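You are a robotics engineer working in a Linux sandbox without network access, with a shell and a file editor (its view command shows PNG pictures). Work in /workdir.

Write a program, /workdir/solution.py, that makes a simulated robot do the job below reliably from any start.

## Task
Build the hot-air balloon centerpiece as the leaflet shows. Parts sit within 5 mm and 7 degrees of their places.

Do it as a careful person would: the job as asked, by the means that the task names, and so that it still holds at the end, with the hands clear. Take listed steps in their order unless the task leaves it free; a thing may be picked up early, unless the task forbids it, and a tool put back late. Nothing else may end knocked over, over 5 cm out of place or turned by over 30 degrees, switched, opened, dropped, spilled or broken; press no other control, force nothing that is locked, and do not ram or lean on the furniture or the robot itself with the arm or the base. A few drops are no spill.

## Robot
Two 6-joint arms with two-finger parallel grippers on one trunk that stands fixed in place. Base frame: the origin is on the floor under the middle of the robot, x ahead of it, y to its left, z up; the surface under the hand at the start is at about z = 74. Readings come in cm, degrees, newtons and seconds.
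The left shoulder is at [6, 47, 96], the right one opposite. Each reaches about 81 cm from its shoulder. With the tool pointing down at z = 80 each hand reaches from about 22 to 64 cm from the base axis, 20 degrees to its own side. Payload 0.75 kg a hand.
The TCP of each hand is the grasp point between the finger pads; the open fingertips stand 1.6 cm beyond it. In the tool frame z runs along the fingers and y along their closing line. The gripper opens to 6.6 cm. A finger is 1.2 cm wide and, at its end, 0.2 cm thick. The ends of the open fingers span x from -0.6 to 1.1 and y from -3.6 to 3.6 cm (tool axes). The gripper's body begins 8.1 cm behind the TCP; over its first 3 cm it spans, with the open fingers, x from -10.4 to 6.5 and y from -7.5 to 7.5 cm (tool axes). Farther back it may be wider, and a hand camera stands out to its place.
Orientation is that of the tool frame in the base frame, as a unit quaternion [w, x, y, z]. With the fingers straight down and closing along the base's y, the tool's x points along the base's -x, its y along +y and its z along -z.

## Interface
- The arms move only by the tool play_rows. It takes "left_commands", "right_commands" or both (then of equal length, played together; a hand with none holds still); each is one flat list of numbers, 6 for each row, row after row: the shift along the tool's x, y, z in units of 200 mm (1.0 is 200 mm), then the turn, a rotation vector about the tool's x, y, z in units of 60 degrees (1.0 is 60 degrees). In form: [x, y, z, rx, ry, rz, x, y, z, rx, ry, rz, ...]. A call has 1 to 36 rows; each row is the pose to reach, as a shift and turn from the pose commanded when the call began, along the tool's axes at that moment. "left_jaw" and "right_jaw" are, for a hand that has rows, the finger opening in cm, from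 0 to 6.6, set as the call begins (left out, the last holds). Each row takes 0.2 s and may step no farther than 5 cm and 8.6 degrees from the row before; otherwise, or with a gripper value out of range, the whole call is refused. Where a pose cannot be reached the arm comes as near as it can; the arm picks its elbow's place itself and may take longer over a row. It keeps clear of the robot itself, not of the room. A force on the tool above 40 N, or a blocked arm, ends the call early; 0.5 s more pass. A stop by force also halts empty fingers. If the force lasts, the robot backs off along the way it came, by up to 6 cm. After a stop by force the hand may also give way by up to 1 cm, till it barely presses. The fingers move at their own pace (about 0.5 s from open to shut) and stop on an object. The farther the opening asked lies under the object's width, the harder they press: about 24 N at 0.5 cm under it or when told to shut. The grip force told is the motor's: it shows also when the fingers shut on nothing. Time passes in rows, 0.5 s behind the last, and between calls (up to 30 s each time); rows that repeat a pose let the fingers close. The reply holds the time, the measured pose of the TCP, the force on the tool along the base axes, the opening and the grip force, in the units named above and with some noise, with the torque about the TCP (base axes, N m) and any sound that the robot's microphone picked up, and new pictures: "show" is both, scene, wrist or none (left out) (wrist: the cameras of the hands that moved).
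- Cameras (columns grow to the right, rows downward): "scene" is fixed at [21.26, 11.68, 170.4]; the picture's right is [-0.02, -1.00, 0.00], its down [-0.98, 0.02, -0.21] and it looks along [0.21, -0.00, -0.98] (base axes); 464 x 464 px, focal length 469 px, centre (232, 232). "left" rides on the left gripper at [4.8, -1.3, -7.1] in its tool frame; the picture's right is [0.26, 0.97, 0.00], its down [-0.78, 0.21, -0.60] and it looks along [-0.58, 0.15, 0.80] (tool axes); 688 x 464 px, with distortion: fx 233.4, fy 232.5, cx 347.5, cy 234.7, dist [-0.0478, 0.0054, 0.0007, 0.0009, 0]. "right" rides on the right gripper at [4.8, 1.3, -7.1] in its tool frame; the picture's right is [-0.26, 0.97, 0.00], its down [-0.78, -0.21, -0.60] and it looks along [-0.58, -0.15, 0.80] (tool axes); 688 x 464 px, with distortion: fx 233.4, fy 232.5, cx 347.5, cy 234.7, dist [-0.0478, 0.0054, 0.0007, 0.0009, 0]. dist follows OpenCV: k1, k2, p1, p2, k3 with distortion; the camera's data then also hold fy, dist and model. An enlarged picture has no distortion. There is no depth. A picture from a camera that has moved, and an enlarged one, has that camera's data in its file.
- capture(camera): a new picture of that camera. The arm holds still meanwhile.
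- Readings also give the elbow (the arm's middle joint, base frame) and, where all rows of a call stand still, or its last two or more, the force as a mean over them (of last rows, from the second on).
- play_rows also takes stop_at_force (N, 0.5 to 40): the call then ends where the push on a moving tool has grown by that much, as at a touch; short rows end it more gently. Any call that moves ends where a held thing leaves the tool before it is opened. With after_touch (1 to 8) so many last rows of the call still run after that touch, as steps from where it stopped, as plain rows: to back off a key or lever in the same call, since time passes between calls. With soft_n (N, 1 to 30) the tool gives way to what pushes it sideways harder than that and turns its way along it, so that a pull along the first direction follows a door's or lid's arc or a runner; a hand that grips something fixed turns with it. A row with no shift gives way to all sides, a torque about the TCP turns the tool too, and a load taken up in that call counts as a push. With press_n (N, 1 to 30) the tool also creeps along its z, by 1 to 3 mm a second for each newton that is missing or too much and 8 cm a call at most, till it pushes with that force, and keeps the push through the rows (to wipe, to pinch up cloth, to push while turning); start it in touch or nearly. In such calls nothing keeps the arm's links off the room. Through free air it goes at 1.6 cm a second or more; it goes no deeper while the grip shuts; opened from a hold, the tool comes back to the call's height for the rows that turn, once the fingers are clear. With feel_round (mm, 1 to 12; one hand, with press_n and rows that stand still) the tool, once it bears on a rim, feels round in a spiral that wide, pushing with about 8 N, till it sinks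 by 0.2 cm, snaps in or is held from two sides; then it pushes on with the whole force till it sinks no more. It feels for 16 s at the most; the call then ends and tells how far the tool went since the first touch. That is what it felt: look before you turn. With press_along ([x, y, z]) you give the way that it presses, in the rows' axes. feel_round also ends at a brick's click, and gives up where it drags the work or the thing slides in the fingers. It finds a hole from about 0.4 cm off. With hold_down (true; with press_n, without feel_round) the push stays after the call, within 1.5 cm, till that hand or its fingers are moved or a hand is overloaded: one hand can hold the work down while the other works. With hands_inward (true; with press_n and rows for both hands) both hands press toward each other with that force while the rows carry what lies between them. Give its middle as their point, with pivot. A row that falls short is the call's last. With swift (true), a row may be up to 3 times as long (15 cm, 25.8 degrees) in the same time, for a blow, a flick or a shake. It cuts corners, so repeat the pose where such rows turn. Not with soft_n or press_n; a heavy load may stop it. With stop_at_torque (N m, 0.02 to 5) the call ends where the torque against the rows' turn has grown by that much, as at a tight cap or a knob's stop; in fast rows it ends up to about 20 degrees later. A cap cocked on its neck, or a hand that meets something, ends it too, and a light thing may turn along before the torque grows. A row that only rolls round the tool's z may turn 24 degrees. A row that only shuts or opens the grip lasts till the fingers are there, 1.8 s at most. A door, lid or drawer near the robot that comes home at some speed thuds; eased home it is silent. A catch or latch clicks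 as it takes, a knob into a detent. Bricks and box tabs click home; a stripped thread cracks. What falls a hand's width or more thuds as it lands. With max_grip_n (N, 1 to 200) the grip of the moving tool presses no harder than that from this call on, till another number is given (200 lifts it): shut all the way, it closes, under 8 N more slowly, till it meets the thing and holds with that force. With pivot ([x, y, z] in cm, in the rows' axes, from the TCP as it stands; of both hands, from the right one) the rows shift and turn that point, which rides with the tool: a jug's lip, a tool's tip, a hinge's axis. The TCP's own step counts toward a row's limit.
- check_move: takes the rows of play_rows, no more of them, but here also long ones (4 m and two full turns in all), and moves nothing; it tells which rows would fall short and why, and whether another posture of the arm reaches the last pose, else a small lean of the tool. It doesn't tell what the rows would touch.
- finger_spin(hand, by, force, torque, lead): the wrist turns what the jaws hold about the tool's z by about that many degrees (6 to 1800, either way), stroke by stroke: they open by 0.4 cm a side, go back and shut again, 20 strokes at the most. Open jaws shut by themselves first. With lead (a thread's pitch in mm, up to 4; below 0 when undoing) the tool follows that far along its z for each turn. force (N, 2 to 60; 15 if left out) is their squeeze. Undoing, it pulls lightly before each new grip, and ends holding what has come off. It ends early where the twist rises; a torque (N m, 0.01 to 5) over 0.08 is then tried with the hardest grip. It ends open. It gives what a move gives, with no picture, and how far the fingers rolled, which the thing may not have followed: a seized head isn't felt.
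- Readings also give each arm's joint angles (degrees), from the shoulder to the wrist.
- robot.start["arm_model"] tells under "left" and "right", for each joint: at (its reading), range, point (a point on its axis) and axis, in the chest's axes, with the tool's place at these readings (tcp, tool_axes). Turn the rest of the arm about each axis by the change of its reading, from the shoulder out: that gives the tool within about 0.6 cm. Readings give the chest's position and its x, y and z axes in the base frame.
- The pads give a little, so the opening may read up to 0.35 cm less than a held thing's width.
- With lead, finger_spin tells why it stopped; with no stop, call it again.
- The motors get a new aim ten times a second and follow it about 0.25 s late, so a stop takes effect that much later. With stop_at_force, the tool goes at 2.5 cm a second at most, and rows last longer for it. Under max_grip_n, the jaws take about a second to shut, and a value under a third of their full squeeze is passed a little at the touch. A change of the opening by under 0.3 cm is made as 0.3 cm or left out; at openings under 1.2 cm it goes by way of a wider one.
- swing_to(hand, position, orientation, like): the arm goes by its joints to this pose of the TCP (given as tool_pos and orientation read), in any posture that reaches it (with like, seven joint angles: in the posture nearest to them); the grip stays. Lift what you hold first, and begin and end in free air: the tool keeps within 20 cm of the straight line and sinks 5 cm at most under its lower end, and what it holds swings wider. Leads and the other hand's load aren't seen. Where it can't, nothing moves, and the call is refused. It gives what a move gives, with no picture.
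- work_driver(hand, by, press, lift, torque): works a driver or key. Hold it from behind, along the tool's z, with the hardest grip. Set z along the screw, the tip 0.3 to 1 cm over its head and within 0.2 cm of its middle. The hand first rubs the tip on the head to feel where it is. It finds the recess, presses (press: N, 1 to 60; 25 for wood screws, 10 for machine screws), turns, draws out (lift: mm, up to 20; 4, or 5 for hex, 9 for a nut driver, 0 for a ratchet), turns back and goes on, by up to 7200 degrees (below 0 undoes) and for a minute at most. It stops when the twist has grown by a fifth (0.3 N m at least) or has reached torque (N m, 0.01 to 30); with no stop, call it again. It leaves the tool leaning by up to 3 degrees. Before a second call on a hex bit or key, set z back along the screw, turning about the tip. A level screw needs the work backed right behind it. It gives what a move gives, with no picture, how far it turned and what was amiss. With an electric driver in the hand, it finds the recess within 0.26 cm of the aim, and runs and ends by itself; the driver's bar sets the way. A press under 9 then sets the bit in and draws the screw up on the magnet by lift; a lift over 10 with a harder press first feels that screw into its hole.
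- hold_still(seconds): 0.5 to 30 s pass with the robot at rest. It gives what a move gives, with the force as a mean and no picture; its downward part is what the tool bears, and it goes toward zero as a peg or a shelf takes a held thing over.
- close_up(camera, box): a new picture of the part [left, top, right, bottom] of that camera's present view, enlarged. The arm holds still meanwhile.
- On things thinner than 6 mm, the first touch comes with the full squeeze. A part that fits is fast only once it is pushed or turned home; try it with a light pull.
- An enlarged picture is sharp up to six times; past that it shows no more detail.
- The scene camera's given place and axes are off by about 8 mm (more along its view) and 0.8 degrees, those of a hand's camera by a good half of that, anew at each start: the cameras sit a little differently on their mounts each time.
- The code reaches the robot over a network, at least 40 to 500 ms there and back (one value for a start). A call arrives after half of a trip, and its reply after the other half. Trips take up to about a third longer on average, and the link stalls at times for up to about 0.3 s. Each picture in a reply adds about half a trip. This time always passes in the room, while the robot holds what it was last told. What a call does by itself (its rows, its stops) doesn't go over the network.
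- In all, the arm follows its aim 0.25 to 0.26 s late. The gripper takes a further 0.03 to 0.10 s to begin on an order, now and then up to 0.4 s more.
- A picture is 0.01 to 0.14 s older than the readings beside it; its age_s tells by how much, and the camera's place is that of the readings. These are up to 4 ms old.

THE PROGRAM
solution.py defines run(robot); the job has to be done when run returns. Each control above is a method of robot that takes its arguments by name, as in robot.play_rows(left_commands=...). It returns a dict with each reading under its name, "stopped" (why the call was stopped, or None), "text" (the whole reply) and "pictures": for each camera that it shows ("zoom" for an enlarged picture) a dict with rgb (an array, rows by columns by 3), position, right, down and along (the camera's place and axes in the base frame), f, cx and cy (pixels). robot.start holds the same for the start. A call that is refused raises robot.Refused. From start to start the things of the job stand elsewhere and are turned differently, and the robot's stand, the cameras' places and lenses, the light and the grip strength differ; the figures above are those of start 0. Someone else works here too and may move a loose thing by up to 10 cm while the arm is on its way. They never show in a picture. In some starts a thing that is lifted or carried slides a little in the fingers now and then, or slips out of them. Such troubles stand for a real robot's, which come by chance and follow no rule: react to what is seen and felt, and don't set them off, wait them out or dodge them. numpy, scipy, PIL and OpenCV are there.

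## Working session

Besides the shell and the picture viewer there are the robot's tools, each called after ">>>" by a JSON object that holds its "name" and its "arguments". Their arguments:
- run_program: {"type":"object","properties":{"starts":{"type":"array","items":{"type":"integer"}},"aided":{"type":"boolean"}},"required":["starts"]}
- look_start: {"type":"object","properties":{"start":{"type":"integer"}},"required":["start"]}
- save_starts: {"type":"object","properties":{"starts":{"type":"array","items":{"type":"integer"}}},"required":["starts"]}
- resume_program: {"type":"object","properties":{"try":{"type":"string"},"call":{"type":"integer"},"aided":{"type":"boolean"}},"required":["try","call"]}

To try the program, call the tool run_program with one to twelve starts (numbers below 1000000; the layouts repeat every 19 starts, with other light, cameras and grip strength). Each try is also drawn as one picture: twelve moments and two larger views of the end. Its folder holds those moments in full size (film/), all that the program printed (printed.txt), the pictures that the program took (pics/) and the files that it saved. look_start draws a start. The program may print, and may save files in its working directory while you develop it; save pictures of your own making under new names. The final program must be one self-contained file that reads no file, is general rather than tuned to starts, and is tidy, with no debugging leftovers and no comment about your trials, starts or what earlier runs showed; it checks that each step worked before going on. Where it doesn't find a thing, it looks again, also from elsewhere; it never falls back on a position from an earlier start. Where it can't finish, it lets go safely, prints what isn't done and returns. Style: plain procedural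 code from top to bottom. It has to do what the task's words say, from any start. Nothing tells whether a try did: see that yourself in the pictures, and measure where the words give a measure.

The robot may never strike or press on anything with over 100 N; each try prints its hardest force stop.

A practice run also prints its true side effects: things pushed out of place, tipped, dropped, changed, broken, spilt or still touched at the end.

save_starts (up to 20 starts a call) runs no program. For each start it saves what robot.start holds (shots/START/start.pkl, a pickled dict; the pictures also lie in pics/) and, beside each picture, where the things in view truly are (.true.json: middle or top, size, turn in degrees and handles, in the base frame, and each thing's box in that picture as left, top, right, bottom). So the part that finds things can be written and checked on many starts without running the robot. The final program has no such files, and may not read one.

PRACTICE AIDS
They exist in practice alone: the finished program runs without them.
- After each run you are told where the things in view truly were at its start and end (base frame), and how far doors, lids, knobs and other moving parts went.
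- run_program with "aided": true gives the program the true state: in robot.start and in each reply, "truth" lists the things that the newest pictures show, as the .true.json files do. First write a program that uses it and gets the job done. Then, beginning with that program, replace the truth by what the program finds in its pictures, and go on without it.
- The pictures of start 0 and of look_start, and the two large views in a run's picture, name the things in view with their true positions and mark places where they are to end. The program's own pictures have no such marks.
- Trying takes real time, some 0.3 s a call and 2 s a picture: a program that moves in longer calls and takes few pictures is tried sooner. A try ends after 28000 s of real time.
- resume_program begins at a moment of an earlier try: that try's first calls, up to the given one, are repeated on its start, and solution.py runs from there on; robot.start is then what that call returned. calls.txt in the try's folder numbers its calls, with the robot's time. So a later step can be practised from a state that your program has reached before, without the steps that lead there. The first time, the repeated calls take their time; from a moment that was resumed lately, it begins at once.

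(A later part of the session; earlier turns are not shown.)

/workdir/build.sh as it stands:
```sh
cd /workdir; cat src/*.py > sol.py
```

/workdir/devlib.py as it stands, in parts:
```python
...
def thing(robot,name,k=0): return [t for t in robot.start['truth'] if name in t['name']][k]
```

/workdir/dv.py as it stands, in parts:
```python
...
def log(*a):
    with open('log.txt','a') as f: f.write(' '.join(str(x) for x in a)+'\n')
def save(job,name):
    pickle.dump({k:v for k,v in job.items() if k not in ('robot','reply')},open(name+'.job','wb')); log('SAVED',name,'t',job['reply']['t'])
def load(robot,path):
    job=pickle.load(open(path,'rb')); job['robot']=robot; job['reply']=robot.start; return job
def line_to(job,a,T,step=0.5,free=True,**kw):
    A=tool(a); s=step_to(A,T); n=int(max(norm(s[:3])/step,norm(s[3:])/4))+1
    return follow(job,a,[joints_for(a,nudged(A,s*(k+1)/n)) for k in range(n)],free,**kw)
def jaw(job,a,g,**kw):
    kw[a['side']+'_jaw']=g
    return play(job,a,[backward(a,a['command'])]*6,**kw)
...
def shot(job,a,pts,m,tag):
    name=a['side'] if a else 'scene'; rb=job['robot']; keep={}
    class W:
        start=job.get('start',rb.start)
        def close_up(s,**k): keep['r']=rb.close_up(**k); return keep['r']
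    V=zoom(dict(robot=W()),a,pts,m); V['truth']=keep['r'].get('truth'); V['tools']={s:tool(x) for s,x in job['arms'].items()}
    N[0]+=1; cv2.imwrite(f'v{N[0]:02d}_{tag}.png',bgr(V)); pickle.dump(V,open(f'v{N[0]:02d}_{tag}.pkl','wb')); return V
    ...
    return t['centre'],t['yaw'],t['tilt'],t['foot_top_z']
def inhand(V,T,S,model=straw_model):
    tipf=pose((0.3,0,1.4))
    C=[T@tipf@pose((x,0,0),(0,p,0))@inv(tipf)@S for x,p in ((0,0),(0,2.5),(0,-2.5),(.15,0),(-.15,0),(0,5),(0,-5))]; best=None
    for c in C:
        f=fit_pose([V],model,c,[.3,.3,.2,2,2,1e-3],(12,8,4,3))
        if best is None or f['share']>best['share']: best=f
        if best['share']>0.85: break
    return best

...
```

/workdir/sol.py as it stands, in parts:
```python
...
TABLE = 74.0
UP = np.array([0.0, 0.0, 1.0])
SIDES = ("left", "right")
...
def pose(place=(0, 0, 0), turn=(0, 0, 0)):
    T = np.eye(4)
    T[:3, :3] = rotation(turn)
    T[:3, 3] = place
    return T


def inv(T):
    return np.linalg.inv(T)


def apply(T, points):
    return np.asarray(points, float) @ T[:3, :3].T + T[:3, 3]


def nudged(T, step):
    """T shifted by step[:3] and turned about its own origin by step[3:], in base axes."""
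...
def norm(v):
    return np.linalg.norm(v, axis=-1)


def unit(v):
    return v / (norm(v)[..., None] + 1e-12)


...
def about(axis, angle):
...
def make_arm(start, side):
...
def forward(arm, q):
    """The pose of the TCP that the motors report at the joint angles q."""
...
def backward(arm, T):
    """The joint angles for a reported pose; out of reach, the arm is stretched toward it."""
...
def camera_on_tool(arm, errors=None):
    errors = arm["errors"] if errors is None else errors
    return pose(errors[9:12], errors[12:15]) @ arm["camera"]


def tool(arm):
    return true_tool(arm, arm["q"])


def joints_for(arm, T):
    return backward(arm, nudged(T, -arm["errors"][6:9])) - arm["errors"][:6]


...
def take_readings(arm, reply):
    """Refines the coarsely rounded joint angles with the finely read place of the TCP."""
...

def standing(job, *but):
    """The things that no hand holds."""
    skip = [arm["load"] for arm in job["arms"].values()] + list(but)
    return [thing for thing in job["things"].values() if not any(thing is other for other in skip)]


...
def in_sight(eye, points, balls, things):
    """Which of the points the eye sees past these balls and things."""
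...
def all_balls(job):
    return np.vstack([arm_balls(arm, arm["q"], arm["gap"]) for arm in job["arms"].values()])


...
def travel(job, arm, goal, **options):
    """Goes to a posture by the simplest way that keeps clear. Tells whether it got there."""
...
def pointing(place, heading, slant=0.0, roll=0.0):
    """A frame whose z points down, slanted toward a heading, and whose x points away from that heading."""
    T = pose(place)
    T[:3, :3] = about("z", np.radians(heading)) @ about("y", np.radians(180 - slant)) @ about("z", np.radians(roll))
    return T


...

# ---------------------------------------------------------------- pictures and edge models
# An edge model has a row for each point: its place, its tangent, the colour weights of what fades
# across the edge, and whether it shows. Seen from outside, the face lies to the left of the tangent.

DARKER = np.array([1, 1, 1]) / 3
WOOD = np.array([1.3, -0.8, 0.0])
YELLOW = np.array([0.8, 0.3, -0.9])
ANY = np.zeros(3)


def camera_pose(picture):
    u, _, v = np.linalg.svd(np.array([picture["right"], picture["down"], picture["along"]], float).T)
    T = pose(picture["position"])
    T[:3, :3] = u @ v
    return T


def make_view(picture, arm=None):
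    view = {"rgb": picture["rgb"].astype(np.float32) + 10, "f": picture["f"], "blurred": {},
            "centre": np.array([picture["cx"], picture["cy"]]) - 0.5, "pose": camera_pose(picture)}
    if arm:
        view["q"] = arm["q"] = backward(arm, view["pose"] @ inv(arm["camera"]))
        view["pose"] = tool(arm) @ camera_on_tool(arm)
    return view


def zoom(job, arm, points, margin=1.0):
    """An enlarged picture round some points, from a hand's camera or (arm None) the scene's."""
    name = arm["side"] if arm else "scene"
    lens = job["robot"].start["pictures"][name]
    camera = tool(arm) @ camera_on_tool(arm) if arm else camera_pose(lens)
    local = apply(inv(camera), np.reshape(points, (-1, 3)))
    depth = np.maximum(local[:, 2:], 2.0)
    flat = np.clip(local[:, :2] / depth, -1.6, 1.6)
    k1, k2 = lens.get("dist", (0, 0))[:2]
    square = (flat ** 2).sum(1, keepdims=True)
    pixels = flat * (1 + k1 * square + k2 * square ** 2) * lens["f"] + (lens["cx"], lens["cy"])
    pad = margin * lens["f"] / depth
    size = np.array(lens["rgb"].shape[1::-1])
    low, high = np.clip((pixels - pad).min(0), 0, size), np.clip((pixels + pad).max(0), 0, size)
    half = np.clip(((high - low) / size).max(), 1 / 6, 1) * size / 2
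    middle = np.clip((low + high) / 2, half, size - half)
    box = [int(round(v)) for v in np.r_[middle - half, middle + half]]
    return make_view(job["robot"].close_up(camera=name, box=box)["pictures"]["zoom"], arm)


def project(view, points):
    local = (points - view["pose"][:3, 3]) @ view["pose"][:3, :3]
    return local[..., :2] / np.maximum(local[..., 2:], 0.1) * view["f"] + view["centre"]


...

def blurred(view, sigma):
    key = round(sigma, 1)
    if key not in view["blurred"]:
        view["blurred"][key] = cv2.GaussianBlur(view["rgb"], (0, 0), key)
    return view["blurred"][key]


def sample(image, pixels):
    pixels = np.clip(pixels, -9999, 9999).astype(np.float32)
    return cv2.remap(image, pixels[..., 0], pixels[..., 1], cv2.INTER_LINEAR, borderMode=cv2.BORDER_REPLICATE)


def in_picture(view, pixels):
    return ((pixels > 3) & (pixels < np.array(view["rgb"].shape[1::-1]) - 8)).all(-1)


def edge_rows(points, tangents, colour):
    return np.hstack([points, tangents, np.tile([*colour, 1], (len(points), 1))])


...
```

```bash
cd /workdir; cp sol.py tmp/sol_old.py; python3 - <<'E'
s=open('src/40_see.py').read()
head,rest=s.split("def edge_rows(",1)
head=head.replace('''# ---------------------------------------------------------------- pictures and edge models
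# An edge model has a row for each point: its place, its tangent, the colour weights of what fades
# across the edge, and whether it shows. Seen from outside, the face lies to the left of the tangent.

DARKER = np.array([1, 1, 1]) / 3
WOOD = np.array([1.3, -0.8, 0.0])
YELLOW = np.array([0.8, 0.3, -0.9])
ANY = np.zeros(3)

''','''# ---------------------------------------------------------------- pictures
''')
head=head.replace('''def blurred(view, sigma):''','''def pixels_per_cm(view, place):
    return view["f"] / max(3.0, (place - view["pose"][:3, 3]) @ view["pose"][:3, 2])


def blurred(view, sigma):''')
open('src/40_see.py','w').write(head.rstrip()+"\n\n")
E
cat > src/42_edges.py <<'E'

# ---------------------------------------------------------------- edge models
# A model is a function of the eye's place in the thing's own frame. It gives a row for each point on
# an edge: its place, its tangent, the colour that fades across it (from the left of the tangent to
# its right, as seen), and how surely it shows.

LIGHT = np.array([1, 1, 1]) / 3
WOOD = np.array([1.3, -0.8, 0.0])
YELLOW = np.array([0.5, 0.4, -0.9])
RED = np.array([0.9, -0.6, -0.3])
ANY = np.zeros(3)


def edge_rows(points, tangents, colour):
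    return np.hstack([points, tangents, np.tile([*colour, 1], (len(points), 1))])


def only(edges, showing):
    return np.c_[edges[:, :9], edges[:, 9] * showing]


def line(a, b, colour, count):
    a, b = np.array(a, float), np.array(b, float)
    along = (np.arange(count)[:, None] + 0.5) / count
    return edge_rows(a + (b - a) * along, np.tile(unit(b - a), (count, 1)), colour)


def polygon(corners, colour, counts):
    return np.vstack([line(a, b, colour, n) for a, b, n in zip(corners, np.roll(corners, -1, 0), counts) if n])


def rectangle(centre, half, colour, counts, corner, way=1):
    x, y = half
    ends = [(corner - x, -y), (x - corner, -y), (x, corner - y), (x, y - corner),
            (x - corner, y), (corner - x, y), (-x, y - corner), (-x, corner - y)]
    edges = polygon(np.c_[ends, np.zeros(8)] + centre, colour, [counts[0], 0, counts[1], 0] * 2)
    edges[:, 3:6] *= way
    return edges


def ring(centre, radius, colour, count, way=1):
    a = (np.arange(count) + 0.5) * 2 * np.pi / count
    return edge_rows(np.array(centre) + radius * np.c_[np.cos(a), np.sin(a), 0 * a],
                     way * np.c_[-np.sin(a), np.cos(a), 0 * a], colour)


def facing(eye, edges, flare=0.0):
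    """How squarely the wall under or over some level edges faces the eye."""
    return (unit(np.cross(edges[:, 3:6], UP) - flare * UP) * unit(eye - edges[:, :3])).sum(1)


def top_rim(eye, edges):
    """The upper rim of a wall. From below, only its near side shows."""
    above = eye[2] > edges[0, 2]
    return edges if above else only(edges, facing(eye, edges) > 0)


def low_rim(eye, edges, flare=0.0):
    """The lower rim of a wall, as far as it stands out against what lies behind."""
    above = eye[2] > edges[0, 2]
    return only(edges, facing(eye, edges, flare) * (1 if above else -1) > 0.03)


def flanks(eye, heights, radii, colour):
    """The two sides of an upright round thing with these radii, as the eye sees them."""
    radii = radii + 0 * heights
    flare = np.gradient(radii, heights)
    cosine = (radii + flare * (eye[2] - heights)) / max(norm(eye[:2]), 1e-3)
    sides = []
    for way in (1, -1):
        a = np.arctan2(eye[1], eye[0]) + way * np.arccos(np.clip(cosine, -0.99, 0.99))
        outward = np.c_[np.cos(a), np.sin(a), 0 * a]
        side = edge_rows(outward * radii[:, None] + heights[:, None] * UP,
                         way * unit(outward * flare[:, None] + UP), colour)
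        sides.append(only(side, np.abs(cosine) < 0.9))
    return np.vstack(sides)


def plate(eye, edges, half):
    """The outline and the creases of an upright plate, cut to edges that lie in the plane y = 0."""
    side = 1 if eye[1] > 0 else -1
    turned_to = ((eye - edges[:, :3]) * np.cross(edges[:, 3:6], (0, -1, 0))).sum(1) > 0
    rim, crease = edges.copy(), only(edges, 0.3 * turned_to)
    rim[:, 1] = np.where(turned_to, -side, side) * half
    rim[:, 3:6] *= -side
    crease[:, 1], crease[:, 6:9] = side * half, ANY
    return np.vstack([rim, crease])


def placed(edges, T):
    return np.hstack([apply(T, edges[:, :3]), edges[:, 3:6] @ T[:3, :3].T, edges[:, 6:]])


def edges_in(view, thing, T):
    """The edges of a thing at a pose that are turned to a camera, in the thing's own frame."""
    edges = thing["model"](apply(inv(T), view["pose"][:3, 3]))
    return edges[edges[:, 9] > 0]


def edge_pixels(view, edges):
    pixels = project(view, edges[:, :3])
    along = unit(project(view, edges[:, :3] + 0.01 * edges[:, 3:6]) - pixels)
    return pixels, along, np.c_[-along[:, 1], along[:, 0]]


def fading(change, colours):
    """How much of its colour each edge loses across it; an edge of ANY colour takes any change."""
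    return np.where(colours.any(-1), (change * colours).sum(-1), norm(change) * 0.55)


def match_edges(view, edges, reach):
    """Seeks each edge within reach pixels. Gives how far off it lies, its normal and how clear it is."""
    pixels, along, normal = edge_pixels(view, edges)
    scale = max(1.0, reach / 8)
    offsets = np.arange(-reach - 2 * scale, reach + 2.01 * scale, scale / 2)
    across = pixels[:, None] + normal[:, None] * offsets[:, None]
    image = blurred(view, 0.6 * scale)
    profile = sum(sample(image, across + along[:, None] * aside * scale) for aside in (-1.5, 0, 1.5))
    profile /= profile.mean(1, keepdims=True)
    drop, offsets = fading(profile[:, :-4] - profile[:, 4:], edges[:, None, 6:9]), offsets[2:-2]
    peak = (drop[:, 1:-1] >= drop[:, :-2]) & (drop[:, 1:-1] > drop[:, 2:])
    merit = peak * np.clip(drop[:, 1:-1], 0, 0.35) * np.exp(-0.75 * (offsets[1:-1] / reach) ** 2)
    best, rows = merit.argmax(1) + 1, np.arange(len(edges))
    a, b, c = drop[rows, best - 1], drop[rows, best], drop[rows, best + 1]
    offset = offsets[best] + np.clip(0.5 * (a - c) / np.minimum(a - 2 * b + c, -1e-6), -1, 1) * scale / 2
    return offset, normal, np.clip((b - 0.04) / 0.12, 0, 1) * (merit.max(1) > 0) * in_picture(view, pixels)


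def search(view, thing, T, span, turns=(0,), count=21):
    """The level shift and turn of T that lay a thing's edges best on the picture, and their merit."""
    grid = np.linspace(-span, span, count)
    shifts = np.array([(x, y, 0) for x in grid for y in grid])
    sigma = round(max(1.0, 0.6 * (grid[1] - grid[0]) * pixels_per_cm(view, T[:3, 3])), 1)
    if ("slope", sigma) not in view["blurred"]:
        image = np.log(blurred(view, sigma))
        view["blurred"]["slope", sigma] = np.dstack([cv2.Sobel(image, -1, 1, 0), cv2.Sobel(image, -1, 0, 1)]) * sigma
    best = (-9.0, T)
    for turn in turns:
        turned = nudged(T, [0, 0, 0, 0, 0, turn])
        edges = placed(edges_in(view, thing, turned), turned)
        normal, pixels = edge_pixels(view, edges)[2], project(view, edges[None, :, :3] + shifts[:, None])
        seen = in_picture(view, pixels)
        index = np.rint(pixels * seen[..., None]).astype(int)
        slope = view["blurred"]["slope", sigma][index[..., 1], index[..., 0]]
        drop = fading(-slope[..., :3] * normal[:, :1] - slope[..., 3:] * normal[:, 1:], edges[:, 6:9])
        merit = (np.clip(drop, -0.5, 1) * seen) @ edges[:, 9] / edges[:, 9].sum()
        if merit.max() > best[0]:
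            best = (merit.max(), nudged(turned, shifts[merit.argmax()]))
    return best


# ---------------------------------------------------------------- fitting things to pictures
# A body is a thing whose pose is known to within a spread: three shifts and three turns in the axes
# of some frame, and how far it is squashed along that frame's y. A view may drift by a spread, too.

def body(thing, spread, frame=None, squash=0.0):
    frame = pose(thing["pose"][:3, 3]) if frame is None else frame
    return {"thing": thing, "pose": thing["pose"], "frame": frame, "squash": squash,
            "spread": np.r_[spread, 0.04 * bool(squash)] + 1e-4}


def body_pose(each, x, squashed=False):
    T = each["frame"] @ pose(x[:3], x[3:6]) @ inv(each["frame"]) @ each["pose"]
    if squashed:
        across = T[:3, :3].T @ each["frame"][:3, 1]
        T[:3, :3] = T[:3, :3] @ (np.eye(3) + (x[6] - each["squash"]) * np.outer(across, across))
    return T


def visible_edges(job, view, each):
    """The edges of a body that lie in a picture and that nothing hides."""
    edges = edges_in(view, each["thing"], each["pose"])
    points = apply(each["pose"], edges[:, :3])
    others = [other for other in known(job) if other is not each["thing"]]
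    free = in_picture(view, project(view, points)) & in_sight(view["pose"][:3, 3], points, view["balls"], others)
    return edges[free], edges[free, 9].sum() / edges[:, 9].sum()


def adjust(views, bodies, pairs, x, spread, capture):
    """Moves the bodies and views, from x on, till the edges of each pair of them lie on the pictures."""
    for part in (1, 0.5, 0.25, 0.12, 0):
        rows = []
        for v, b, own in pairs:
            at, column = x[7 * b:][:7], 7 * len(bodies) + 6 * v
            view = dict(views[v], pose=nudged(views[v]["pose"], x[column:][:6]))
            T, frame = body_pose(bodies[b], at, True), bodies[b]["frame"]
            edges = placed(own, T)
            points, eye, axes = edges[:, :3], view["pose"][:3, 3], view["pose"][:3, :3]
            magnified = pixels_per_cm(view, points.mean(0))
            reach = int(np.clip(part * min(capture * magnified, 32), 3, 32))
            offset, normal, clear = match_edges(view, edges, reach)
            local = (points - eye) @ axes
            pull = view["f"] / local[:, 2:] * np.c_[normal, -(normal * local[:, :2]).sum(1) / local[:, 2]] @ axes.T
            J = np.zeros((len(points), len(x)))
            J[:, 7 * b:7 * b + 7] = np.c_[pull @ frame[:3, :3],
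                                          np.radians(np.cross(points - frame[:3, 3], pull)) @ frame[:3, :3],
                                          (pull @ frame[:3, 1]) * ((points - T[:3, 3]) @ frame[:3, 1])]
            J[:, column:column + 6] = -np.c_[pull, np.radians(np.cross(points - eye, pull))]
            slack = max(1.3, bodies[b]["thing"]["slack"] * magnified)
            rows.append(np.c_[np.tile([b, reach, slack], (len(own), 1)), own[:, 9], clear, offset, J * spread])
        rows = np.vstack(rows)
        (owner, reach, slack, shows, clear, offset), J = rows[:, :6].T, rows[:, 6:]
        step = np.zeros(len(x))
        for tightness in (2, 3, 4, 5, 5):
            scale = np.maximum(reach / tightness, slack / 2)
            weight = shows * clear / (1 + ((J @ step - offset) / scale) ** 2) ** 2 / np.maximum(scale, 1) ** 2 / 2
            knowledge = J.T @ (J * weight[:, None])
            step = np.linalg.solve(knowledge + np.eye(len(x)), J.T @ (weight * offset) - x / spread)
        x = x + step * spread
    good = (np.abs(J @ step - offset) < slack) & (clear > 0.3)
    shares = np.array([shows[good & (owner == b)].sum() / max(shows[owner == b].sum(), 8) for b in range(len(bodies))])
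    return x, shares, knowledge / np.outer(spread, spread)


def fit(job, views, bodies, tries=1, capture=0.4):
    """Fits bodies to views from several first guesses. Notes in each body its pose, the part of its
    edges that is in view, and the share of those that was found."""
    spread = np.concatenate([each["spread"] for each in bodies] + [view["drift"] + 1e-4 for view in views])
    chance, best = np.random.default_rng(0), (-99.0, np.zeros(len(spread)), np.zeros(len(bodies)), None)
    for attempt in range(tries + 1):
        x, pairs = best[1].copy(), []
        for b, each in enumerate(bodies):
            if attempt in (0, tries):
                seen = [visible_edges(job, view, dict(each, pose=body_pose(each, x[7 * b:]))) for view in views]
                each["edges"], each["in view"] = [edges for edges, _ in seen], max(part for _, part in seen)
            elif best[2][b] < 0.85:
                x[7 * b:7 * b + 6] = chance.normal(size=6) * each["spread"][:6] * chance.choice([0.5, 1, 1.6])
            pairs += [(v, b, edges) for v, edges in enumerate(each["edges"]) if len(edges) > 3]
        if pairs and (attempt in (0, tries) or best[2].min() < 0.85):
            x, shares, knowledge = adjust(views, bodies, pairs, x, spread, capture * (attempt < tries))
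            merit = shares.sum() - 0.002 * ((x / spread) ** 2).sum()
            if merit > best[0] or attempt == tries:
                best = (merit, x, shares, knowledge)
    _, x, shares, knowledge = best
    for b, each in enumerate(bodies):
        each.update(found=body_pose(each, x[7 * b:]), share=shares[b], x=x[7 * b:7 * b + 7])
        if knowledge is not None:
            each["knowledge"] = knowledge[7 * b:7 * b + 6, 7 * b:7 * b + 6]
    return bodies[0]

E
cat > src/50_parts.py <<'E'

# ---------------------------------------------------------------- the parts and their stands
# Each has its origin in the middle of its lower end. The basket's porch points along its -y.

CORNERS = np.array([(1, -1, 0), (-1, -1, 0), (1, 1, 0), (-1, 1, 0)])
BASKET_EDGES = np.vstack(
    [rectangle((0, 0, 4), (4.1, 4.1), WOOD, (10, 10), 0.5), ring((0, 0, 4), 2.04, LIGHT, 28, -1),
     polygon([(-3, -5, 1.6), (-3, -7.8, 1.6), (3, -7.8, 1.6), (3, -5, 1.6)], WOOD, (6, 10, 6, 0)),
     rectangle((0, -6.5, 1.6), (1.12, 0.22), LIGHT, (6, 2), 0.08, -1)]
    + [ring(corner * 2.8 + 4 * UP, 0.52, LIGHT, 12, -1) for corner in CORNERS])
BASKET_SHAPE = {"pose": np.eye(4), "blocks": np.array([(0, 0, 2, 4.1, 4.1, 2, 0.4)])}
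COLLAR_TOP = np.vstack([rectangle((0, 0, 1.8), (4, 4), LIGHT, (12, 12), 0.9), ring((0, 0, 1.8), 1.94, LIGHT, 28, -1)])
COLLAR_LOW = rectangle((0, 0, 0.9), (4, 4), ANY, (8, 8), 0.9)
BALLOON_HEIGHTS = np.array([1.3, 2, 3, 4, 5, 6, 7, 8, 9, 10, 10.6, 11.2, 11.5])
BALLOON_RADII = np.array([2.2, 2.3, 2.94, 3.53, 4.17, 4.61, 4.85, 4.78, 4.52, 3.93, 3.3, 2.3, 1.3])
KNOB_SHAPE = {"pose": np.eye(4), "blocks": np.array([(0, 0, 12.3, 1.2, 1.2, 1.0, 1.2)])}


def board_edges():
    angles = np.radians([0, 3, 6, 10, 15, 20, 25, 30, 35, 40, 45, 50, 55, 60, 65, 70, 75, 80, 84, 87, 90])
    radii = np.array([2.7, 2.545, 2.445, 2.38, 2.39, 2.5, 2.68, 2.91, 3.07, 3.17, 3.18])
    quarter = np.r_[radii, radii[-2::-1]][:, None] * np.c_[np.cos(angles), 0 * angles, np.sin(angles)]
    half = np.vstack([[(0.93, 0, -3.7), (1.1, 0, -3.53), (1.1, 0, -2.7)], quarter[13:0:-1] * (1, 1, -1), quarter])
    counts = [0, 3, 0] + [1] * (len(half) - 4)
    return polygon(np.vstack([half, half[-2::-1] * (-1, 1, 1)]) + 3.7 * UP, -LIGHT, counts + counts[::-1] + [8])


def star_edges():
    a, radii = np.radians(90 + 36 * np.arange(10)), np.tile([1.905, 0.955], 5)
    return polygon(np.c_[radii * np.cos(a), 0 * a, 3.69 + radii * np.sin(a)], YELLOW, [4] * 10)


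def balloon_seams():
    """The seams between the red and white stripes, and the paper's outward direction at each point."""
    heights = np.r_[np.linspace(1.6, 10, 15), np.linspace(10.3, 11.35, 5)]
    below, above = (np.interp(heights + d, BALLOON_HEIGHTS, BALLOON_RADII) for d in (-0.1, 0.1))
    radii, flare = (below + above)[:, None] / 2, (above - below)[:, None] / 0.2
    ways = [about("z", np.radians(30 + 30 * k))[:, 0] for k in range(12)]
    seams = [edge_rows(way * radii + heights[:, None] * UP, -(-1) ** k * unit(way * flare + UP), RED)
             for k, way in enumerate(ways)]
    return np.vstack(seams), np.vstack([unit(way - flare * UP) for way in ways])


BOARD_EDGES, STAR_EDGES, (SEAMS, SEAM_NORMALS) = board_edges(), star_edges(), balloon_seams()


def basket_model(eye):
    return only(BASKET_EDGES, in_sight(eye, BASKET_EDGES[:, :3], np.zeros((0, 4)), [BASKET_SHAPE]))


def cup_model(eye):
    heights = np.linspace(0.3, 3.1, 8)
    return np.vstack([top_rim(eye, ring((0, 0, 3.4), 2.19, YELLOW, 40)), flanks(eye, heights, 1.7 + 0.14 * heights, YELLOW),
                      only(low_rim(eye, ring((0, 0, 0), 1.7, ANY, 30), 0.14), 0.3)])


def collar_model(eye):
    return np.vstack([top_rim(eye, COLLAR_TOP), only(low_rim(eye, COLLAR_LOW), 0.5)])


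def straw_model(eye):
    return np.vstack([flanks(eye, np.linspace(0.2, 9.4, 24), 0.5, ANY), low_rim(eye, ring((0, 0, 0), 0.5, ANY, 24)),
                      only(ring((0, 0, 9.6), 0.43, ANY, 20), eye[2] > 11)])


def board_model(eye):
    return plate(eye, BOARD_EDGES, 0.2)


def star_model(eye):
    peg = np.vstack([flanks(eye, np.linspace(0.4, 2, 8), 0.3, ANY), low_rim(eye, ring((0, 0, 0.03), 0.17, ANY, 8))])
    return np.vstack([plate(eye, STAR_EDGES, 0.35), only(peg, abs(unit(eye)[2]) < 0.9)])


def balloon_model(eye):
    seams = only(SEAMS, (unit(eye - SEAMS[:, :3]) * SEAM_NORMALS).sum(1) > 0.3)
    seams = only(seams, in_sight(eye, SEAMS[:, :3], np.zeros((0, 4)), [KNOB_SHAPE]))
    rim, steep = ring((0, 0, 13.15), 1.09, ANY, 28), unit(eye - 13.2 * UP)[2]
    knob = np.vstack([only(rim, facing(eye, rim) * steep < 0), flanks(eye, np.linspace(12, 12.9, 4), 1.09, ANY),
                      only(ring((0, 0, 13.14), 0.32, LIGHT, 16, -1), steep > 0.75)])
    neck = np.vstack([flanks(eye, np.linspace(0.4, 1.0, 4), 1.9, ANY), low_rim(eye, ring((0, 0, 0), 1.7, ANY, 32))])
    return np.vstack([seams, only(knob, steep > -0.3), only(neck, unit(eye)[2] < 0.55)])


def stand_model(half, height):
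    edges = rectangle((0, 0, height), half, WOOD, [int(4 + 2 * size) for size in half], 0.4)
    return lambda eye: edges


def grips(point, turns, pitches):
    """Frames of the tool for fingertips that meet at a point and close along a thing's y, turned about its z."""
    return [pose(turn=(0, 0, turn)) @ pose(point, (0, 180 - pitch, 0)) @ pose(turn=(0, 0, flip)) @ pose((-0.3, 0, -1.55))
            for turn in turns for pitch in pitches for flip in (0, 180)]


def catalogue():
    """For each kind of thing: its edges, its blocks, how exact the model is, the turn after which it
    looks the same, its tint (red and blue against green) on a ring of some radius and height, and how
    it is gripped: the frames, the width between the fingers, their opening and their force."""
    mild, wide = (0, 15, -15, 30, -30), (0, 15, -15, 30, -30, 45, -45)
    kinds = {
        "basket": dict(model=basket_model, blocks=[(0, 0, 2, 4.1, 4.1, 2, 0.4), (0, -5.95, 0.8, 3, 1.85, 0.8, 0.1)],
                       period=360, tint=(0.36, -0.55), spot=(3.0, 4), grips=grips((0, 3.07, 2.7), (0, 90, 180, 270), mild),
                       width=2.05, opening=4.0, force=30),
        "cup": dict(model=cup_model, blocks=[(0, 0, 2.5, 2.2, 2.2, 0.9, 2.2), (0, 0, 0.8, 1.9, 1.9, 0.8, 1.9)], slack=0.07,
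                    period=20, tint=(0.15, -0.9), spot=(2.05, 3.4), grips=grips((0, 0, 2.4), (0,), mild),
                    width=4.2, opening=6.6, force=10),
        "collar": dict(model=collar_model, blocks=[(0, 0, 1.35, 4, 4, 0.45, 0.9)], period=90, tint=(0.03, -0.07),
                       spot=(3.0, 1.8), grips=grips((0, 2.97, 0.6), (0,), mild), width=2.05, opening=4.0, force=25),
        "straw": dict(model=straw_model, blocks=[(0, 0, 4.8, 0.5, 0.5, 4.8, 0.5)], period=20, tint=(-0.6, 0.7),
                      spot=(0.3, 0), grips=grips((0, 0, 7.55), (0,), wide), width=0.9, opening=2.6, force=20),
        "board": dict(model=board_model, blocks=[(0, 0, 3.7, 2.6, 0.2, 2.7, 0), (0, 0, 0.5, 1.1, 0.2, 0.5, 0)],
                      period=360, tint=(0, 0), spot=(1.9, 0), grips=grips((0, 0, 3.95), (0,), wide),
                      width=0.3, opening=2.2, force=20),
        "star": dict(model=star_model, blocks=[(0, 0, 3.9, 1.8, 0.35, 1.7, 0), (0, 0, 1.1, 0.3, 0.3, 1.1, 0.3)],
                     period=180, tint=(0.3, -1.2), spot=(0.6, 0), grips=grips((0, 0, 3.35), (0,), wide),
                     width=0.62, opening=2.4, force=20),
        "balloon": dict(model=balloon_model, slack=0.05, period=60, tint=(1.4, -0.1), spot=(3.2, 10.6),
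                        blocks=[(0, 0, z, r, r, h, r) for z, r, h in [
                            (0.65, 1.9, 0.65), (2.15, 2.6, 0.85), (4, 3.9, 1), (7.5, 4.9, 2.5), (10.4, 3.7, 0.4),
                            (11.1, 2.6, 0.3), (12.3, 1.1, 0.9)]],
                        grips=grips((0, 0, 11.85), (0, 20, 40), mild), width=1.8, opening=4.2, force=6),
        "straw stand": dict(model=stand_model((4.5, 4.5), 2.7), blocks=[(0, 0, 1.35, 4.5, 4.5, 1.35, 0.3)],
                            period=90, tint=(0.22, -0.28), spot=(3.6, 2.7)),
        "sign stand": dict(model=stand_model((6.25, 2.0), 1.7), blocks=[(0, 0, 0.85, 6.25, 2.0, 0.85, 0.3)],
                           period=180, tint=(0.22, -0.28), spot=(1.3, 1.7)),
        "balloon stand": dict(model=stand_model((3.5, 3.5), 2.0), blocks=[(0, 0, 1, 4.2, 4.2, 1, 2.5)], period=90),
    }
    return {kind: {"slack": 0.0, **about_it, "kind": kind, "blocks": np.array(about_it["blocks"], float), "pose": None}
            for kind, about_it in kinds.items()}

E
python3 - <<'E'
import re
p='/workdir/src/40_see.py'; s=open(p).read()
a=s.index("def make_view"); b=s.index("def zoom")
s=s[:a]+'''def make_view(job, picture, arm):
    view = {"rgb": picture["rgb"].astype(np.float32) + 10, "f": picture["f"], "blurred": {}, "drift": np.zeros(6),
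            "centre": np.array([picture["cx"], picture["cy"]]) - 0.5, "pose": camera_pose(picture)}
    if arm:
        view["q"] = arm["q"] = backward(arm, view["pose"] @ inv(arm["camera"]))
        view["pose"] = tool(arm) @ camera_on_tool(arm)
    view["balls"] = all_balls(job)
    return view


'''+s[b:]
s=s.replace('return make_view(job["robot"].close_up','return make_view(job, job["robot"].close_up')
open(p,'w').write(s)
p='/workdir/src/35_room.py'; s=open(p).read()
s=s.replace('''def standing(job, *but):''','''def known(job):
    return [thing for thing in job["things"].values() if thing["pose"] is not None]


def standing(job, *but):''').replace('''[thing for thing in job["things"].values() if not any(thing is other''','''[thing for thing in known(job) if not any(thing is other''')
open(p,'w').write(s)
E
cat > src/90_main.py <<'E'

# ---------------------------------------------------------------- the job

def begin(robot):
    job = {"robot": robot, "arms": {side: make_arm(robot.start, side) for side in SIDES}, "things": {}, "fixes": []}
    for side, arm in job["arms"].items():
        take_readings(arm, robot.start)
        arm["command"] = forward(arm, arm["q"])
        arm["camera"] = inv(arm["command"]) @ camera_pose(robot.start["pictures"][side])
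    kinds = catalogue()
    for name in ["basket", "board", "cup", *STRAWS, "collar", "balloon", "star", "straw stand", "sign stand", "balloon stand"]:
        job["things"][name] = dict(kinds["straw" if name in STRAWS else name], name=name)
    job["room"] = [{"pose": np.eye(4), "blocks": np.array([
        (50, 0, TABLE - 10, 60, 120, 10, 0), (0, 0, 60, 18, 70, 24, 0), (50, -70, 80, 30, 30, 11, 0)])},
        {"pose": pose((20, 0, TABLE)), "blocks": np.array([(40, 0, 0, 40, 100, 16, 0)])}]
    return job


STRAWS = ["straw 1", "straw 2", "straw 3", "straw 4"]


def park(job, arm):
    outward = np.sign(arm["shoulder"][1])
    q = joints_for(arm, pointing(arm["shoulder"] + (29, 6 * outward, 12), 12 * outward))
    return np.abs(q - arm["q"]).max() < 3 or travel(job, arm, q)
E
cat > solution.py <<'E'
import sys; sys.path.insert(0,'/workdir')
from dv import *
def run(robot):
    job=begin(robot)
    for a in job['arms'].values(): log(park(job,a))
    job['start']=robot.start
    for k,y in enumerate((-18,5,28)): shot(job,None,[(x,y+d,76) for x in (27,66) for d in (-18,18)],0,'scene')
    save(job,'parked')
E
python3 - <<'E'
p='/workdir/dv.py'; s=open(p).read()
s=s.replace("V=zoom(dict(robot=W()),a,pts,m)","V=zoom(dict(job,robot=W()),a,pts,m)")
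s=s.replace("if k not in ('robot','reply')},open","if k not in ('robot','reply','things')}|{'things':{n:{k:v for k,v in t.items() if k!='model'} for n,t in job['things'].items()}},open")
s=s.replace("job['reply']=robot.start; return job","job['reply']=robot.start\n    K=catalogue()\n    for t in job['things'].values(): t.update({k:v for k,v in K[t['kind']].items() if k!='pose'})\n    for a in job['arms'].values():\n        if a['load']: a['load']=job['things'][a['load']['name']]\n    return job")
s=s.replace("def inhand(V,T,S,model=straw_model)","def inhand(V,T,S,model=None)")
s=s.replace("pickle.dump({k:v for k,v in job.items()","pickle.dump({k:v for k,v in job.items()")
open(p,'w').write(s)
E
sh build.sh; python3 -c "import dv"; grep -n "def save" -A2 dv.py
```

```text
54:def save(job,name):
55-    pickle.dump({k:v for k,v in job.items() if k not in ('robot','reply','things')}|{'things':{n:{k:v for k,v in t.items() if k!='model'} for n,t in job['things'].items()}},open(name+'.job','wb')); log('SAVED',name,'t',job['reply']['t'])
56-def load(robot,path):
```

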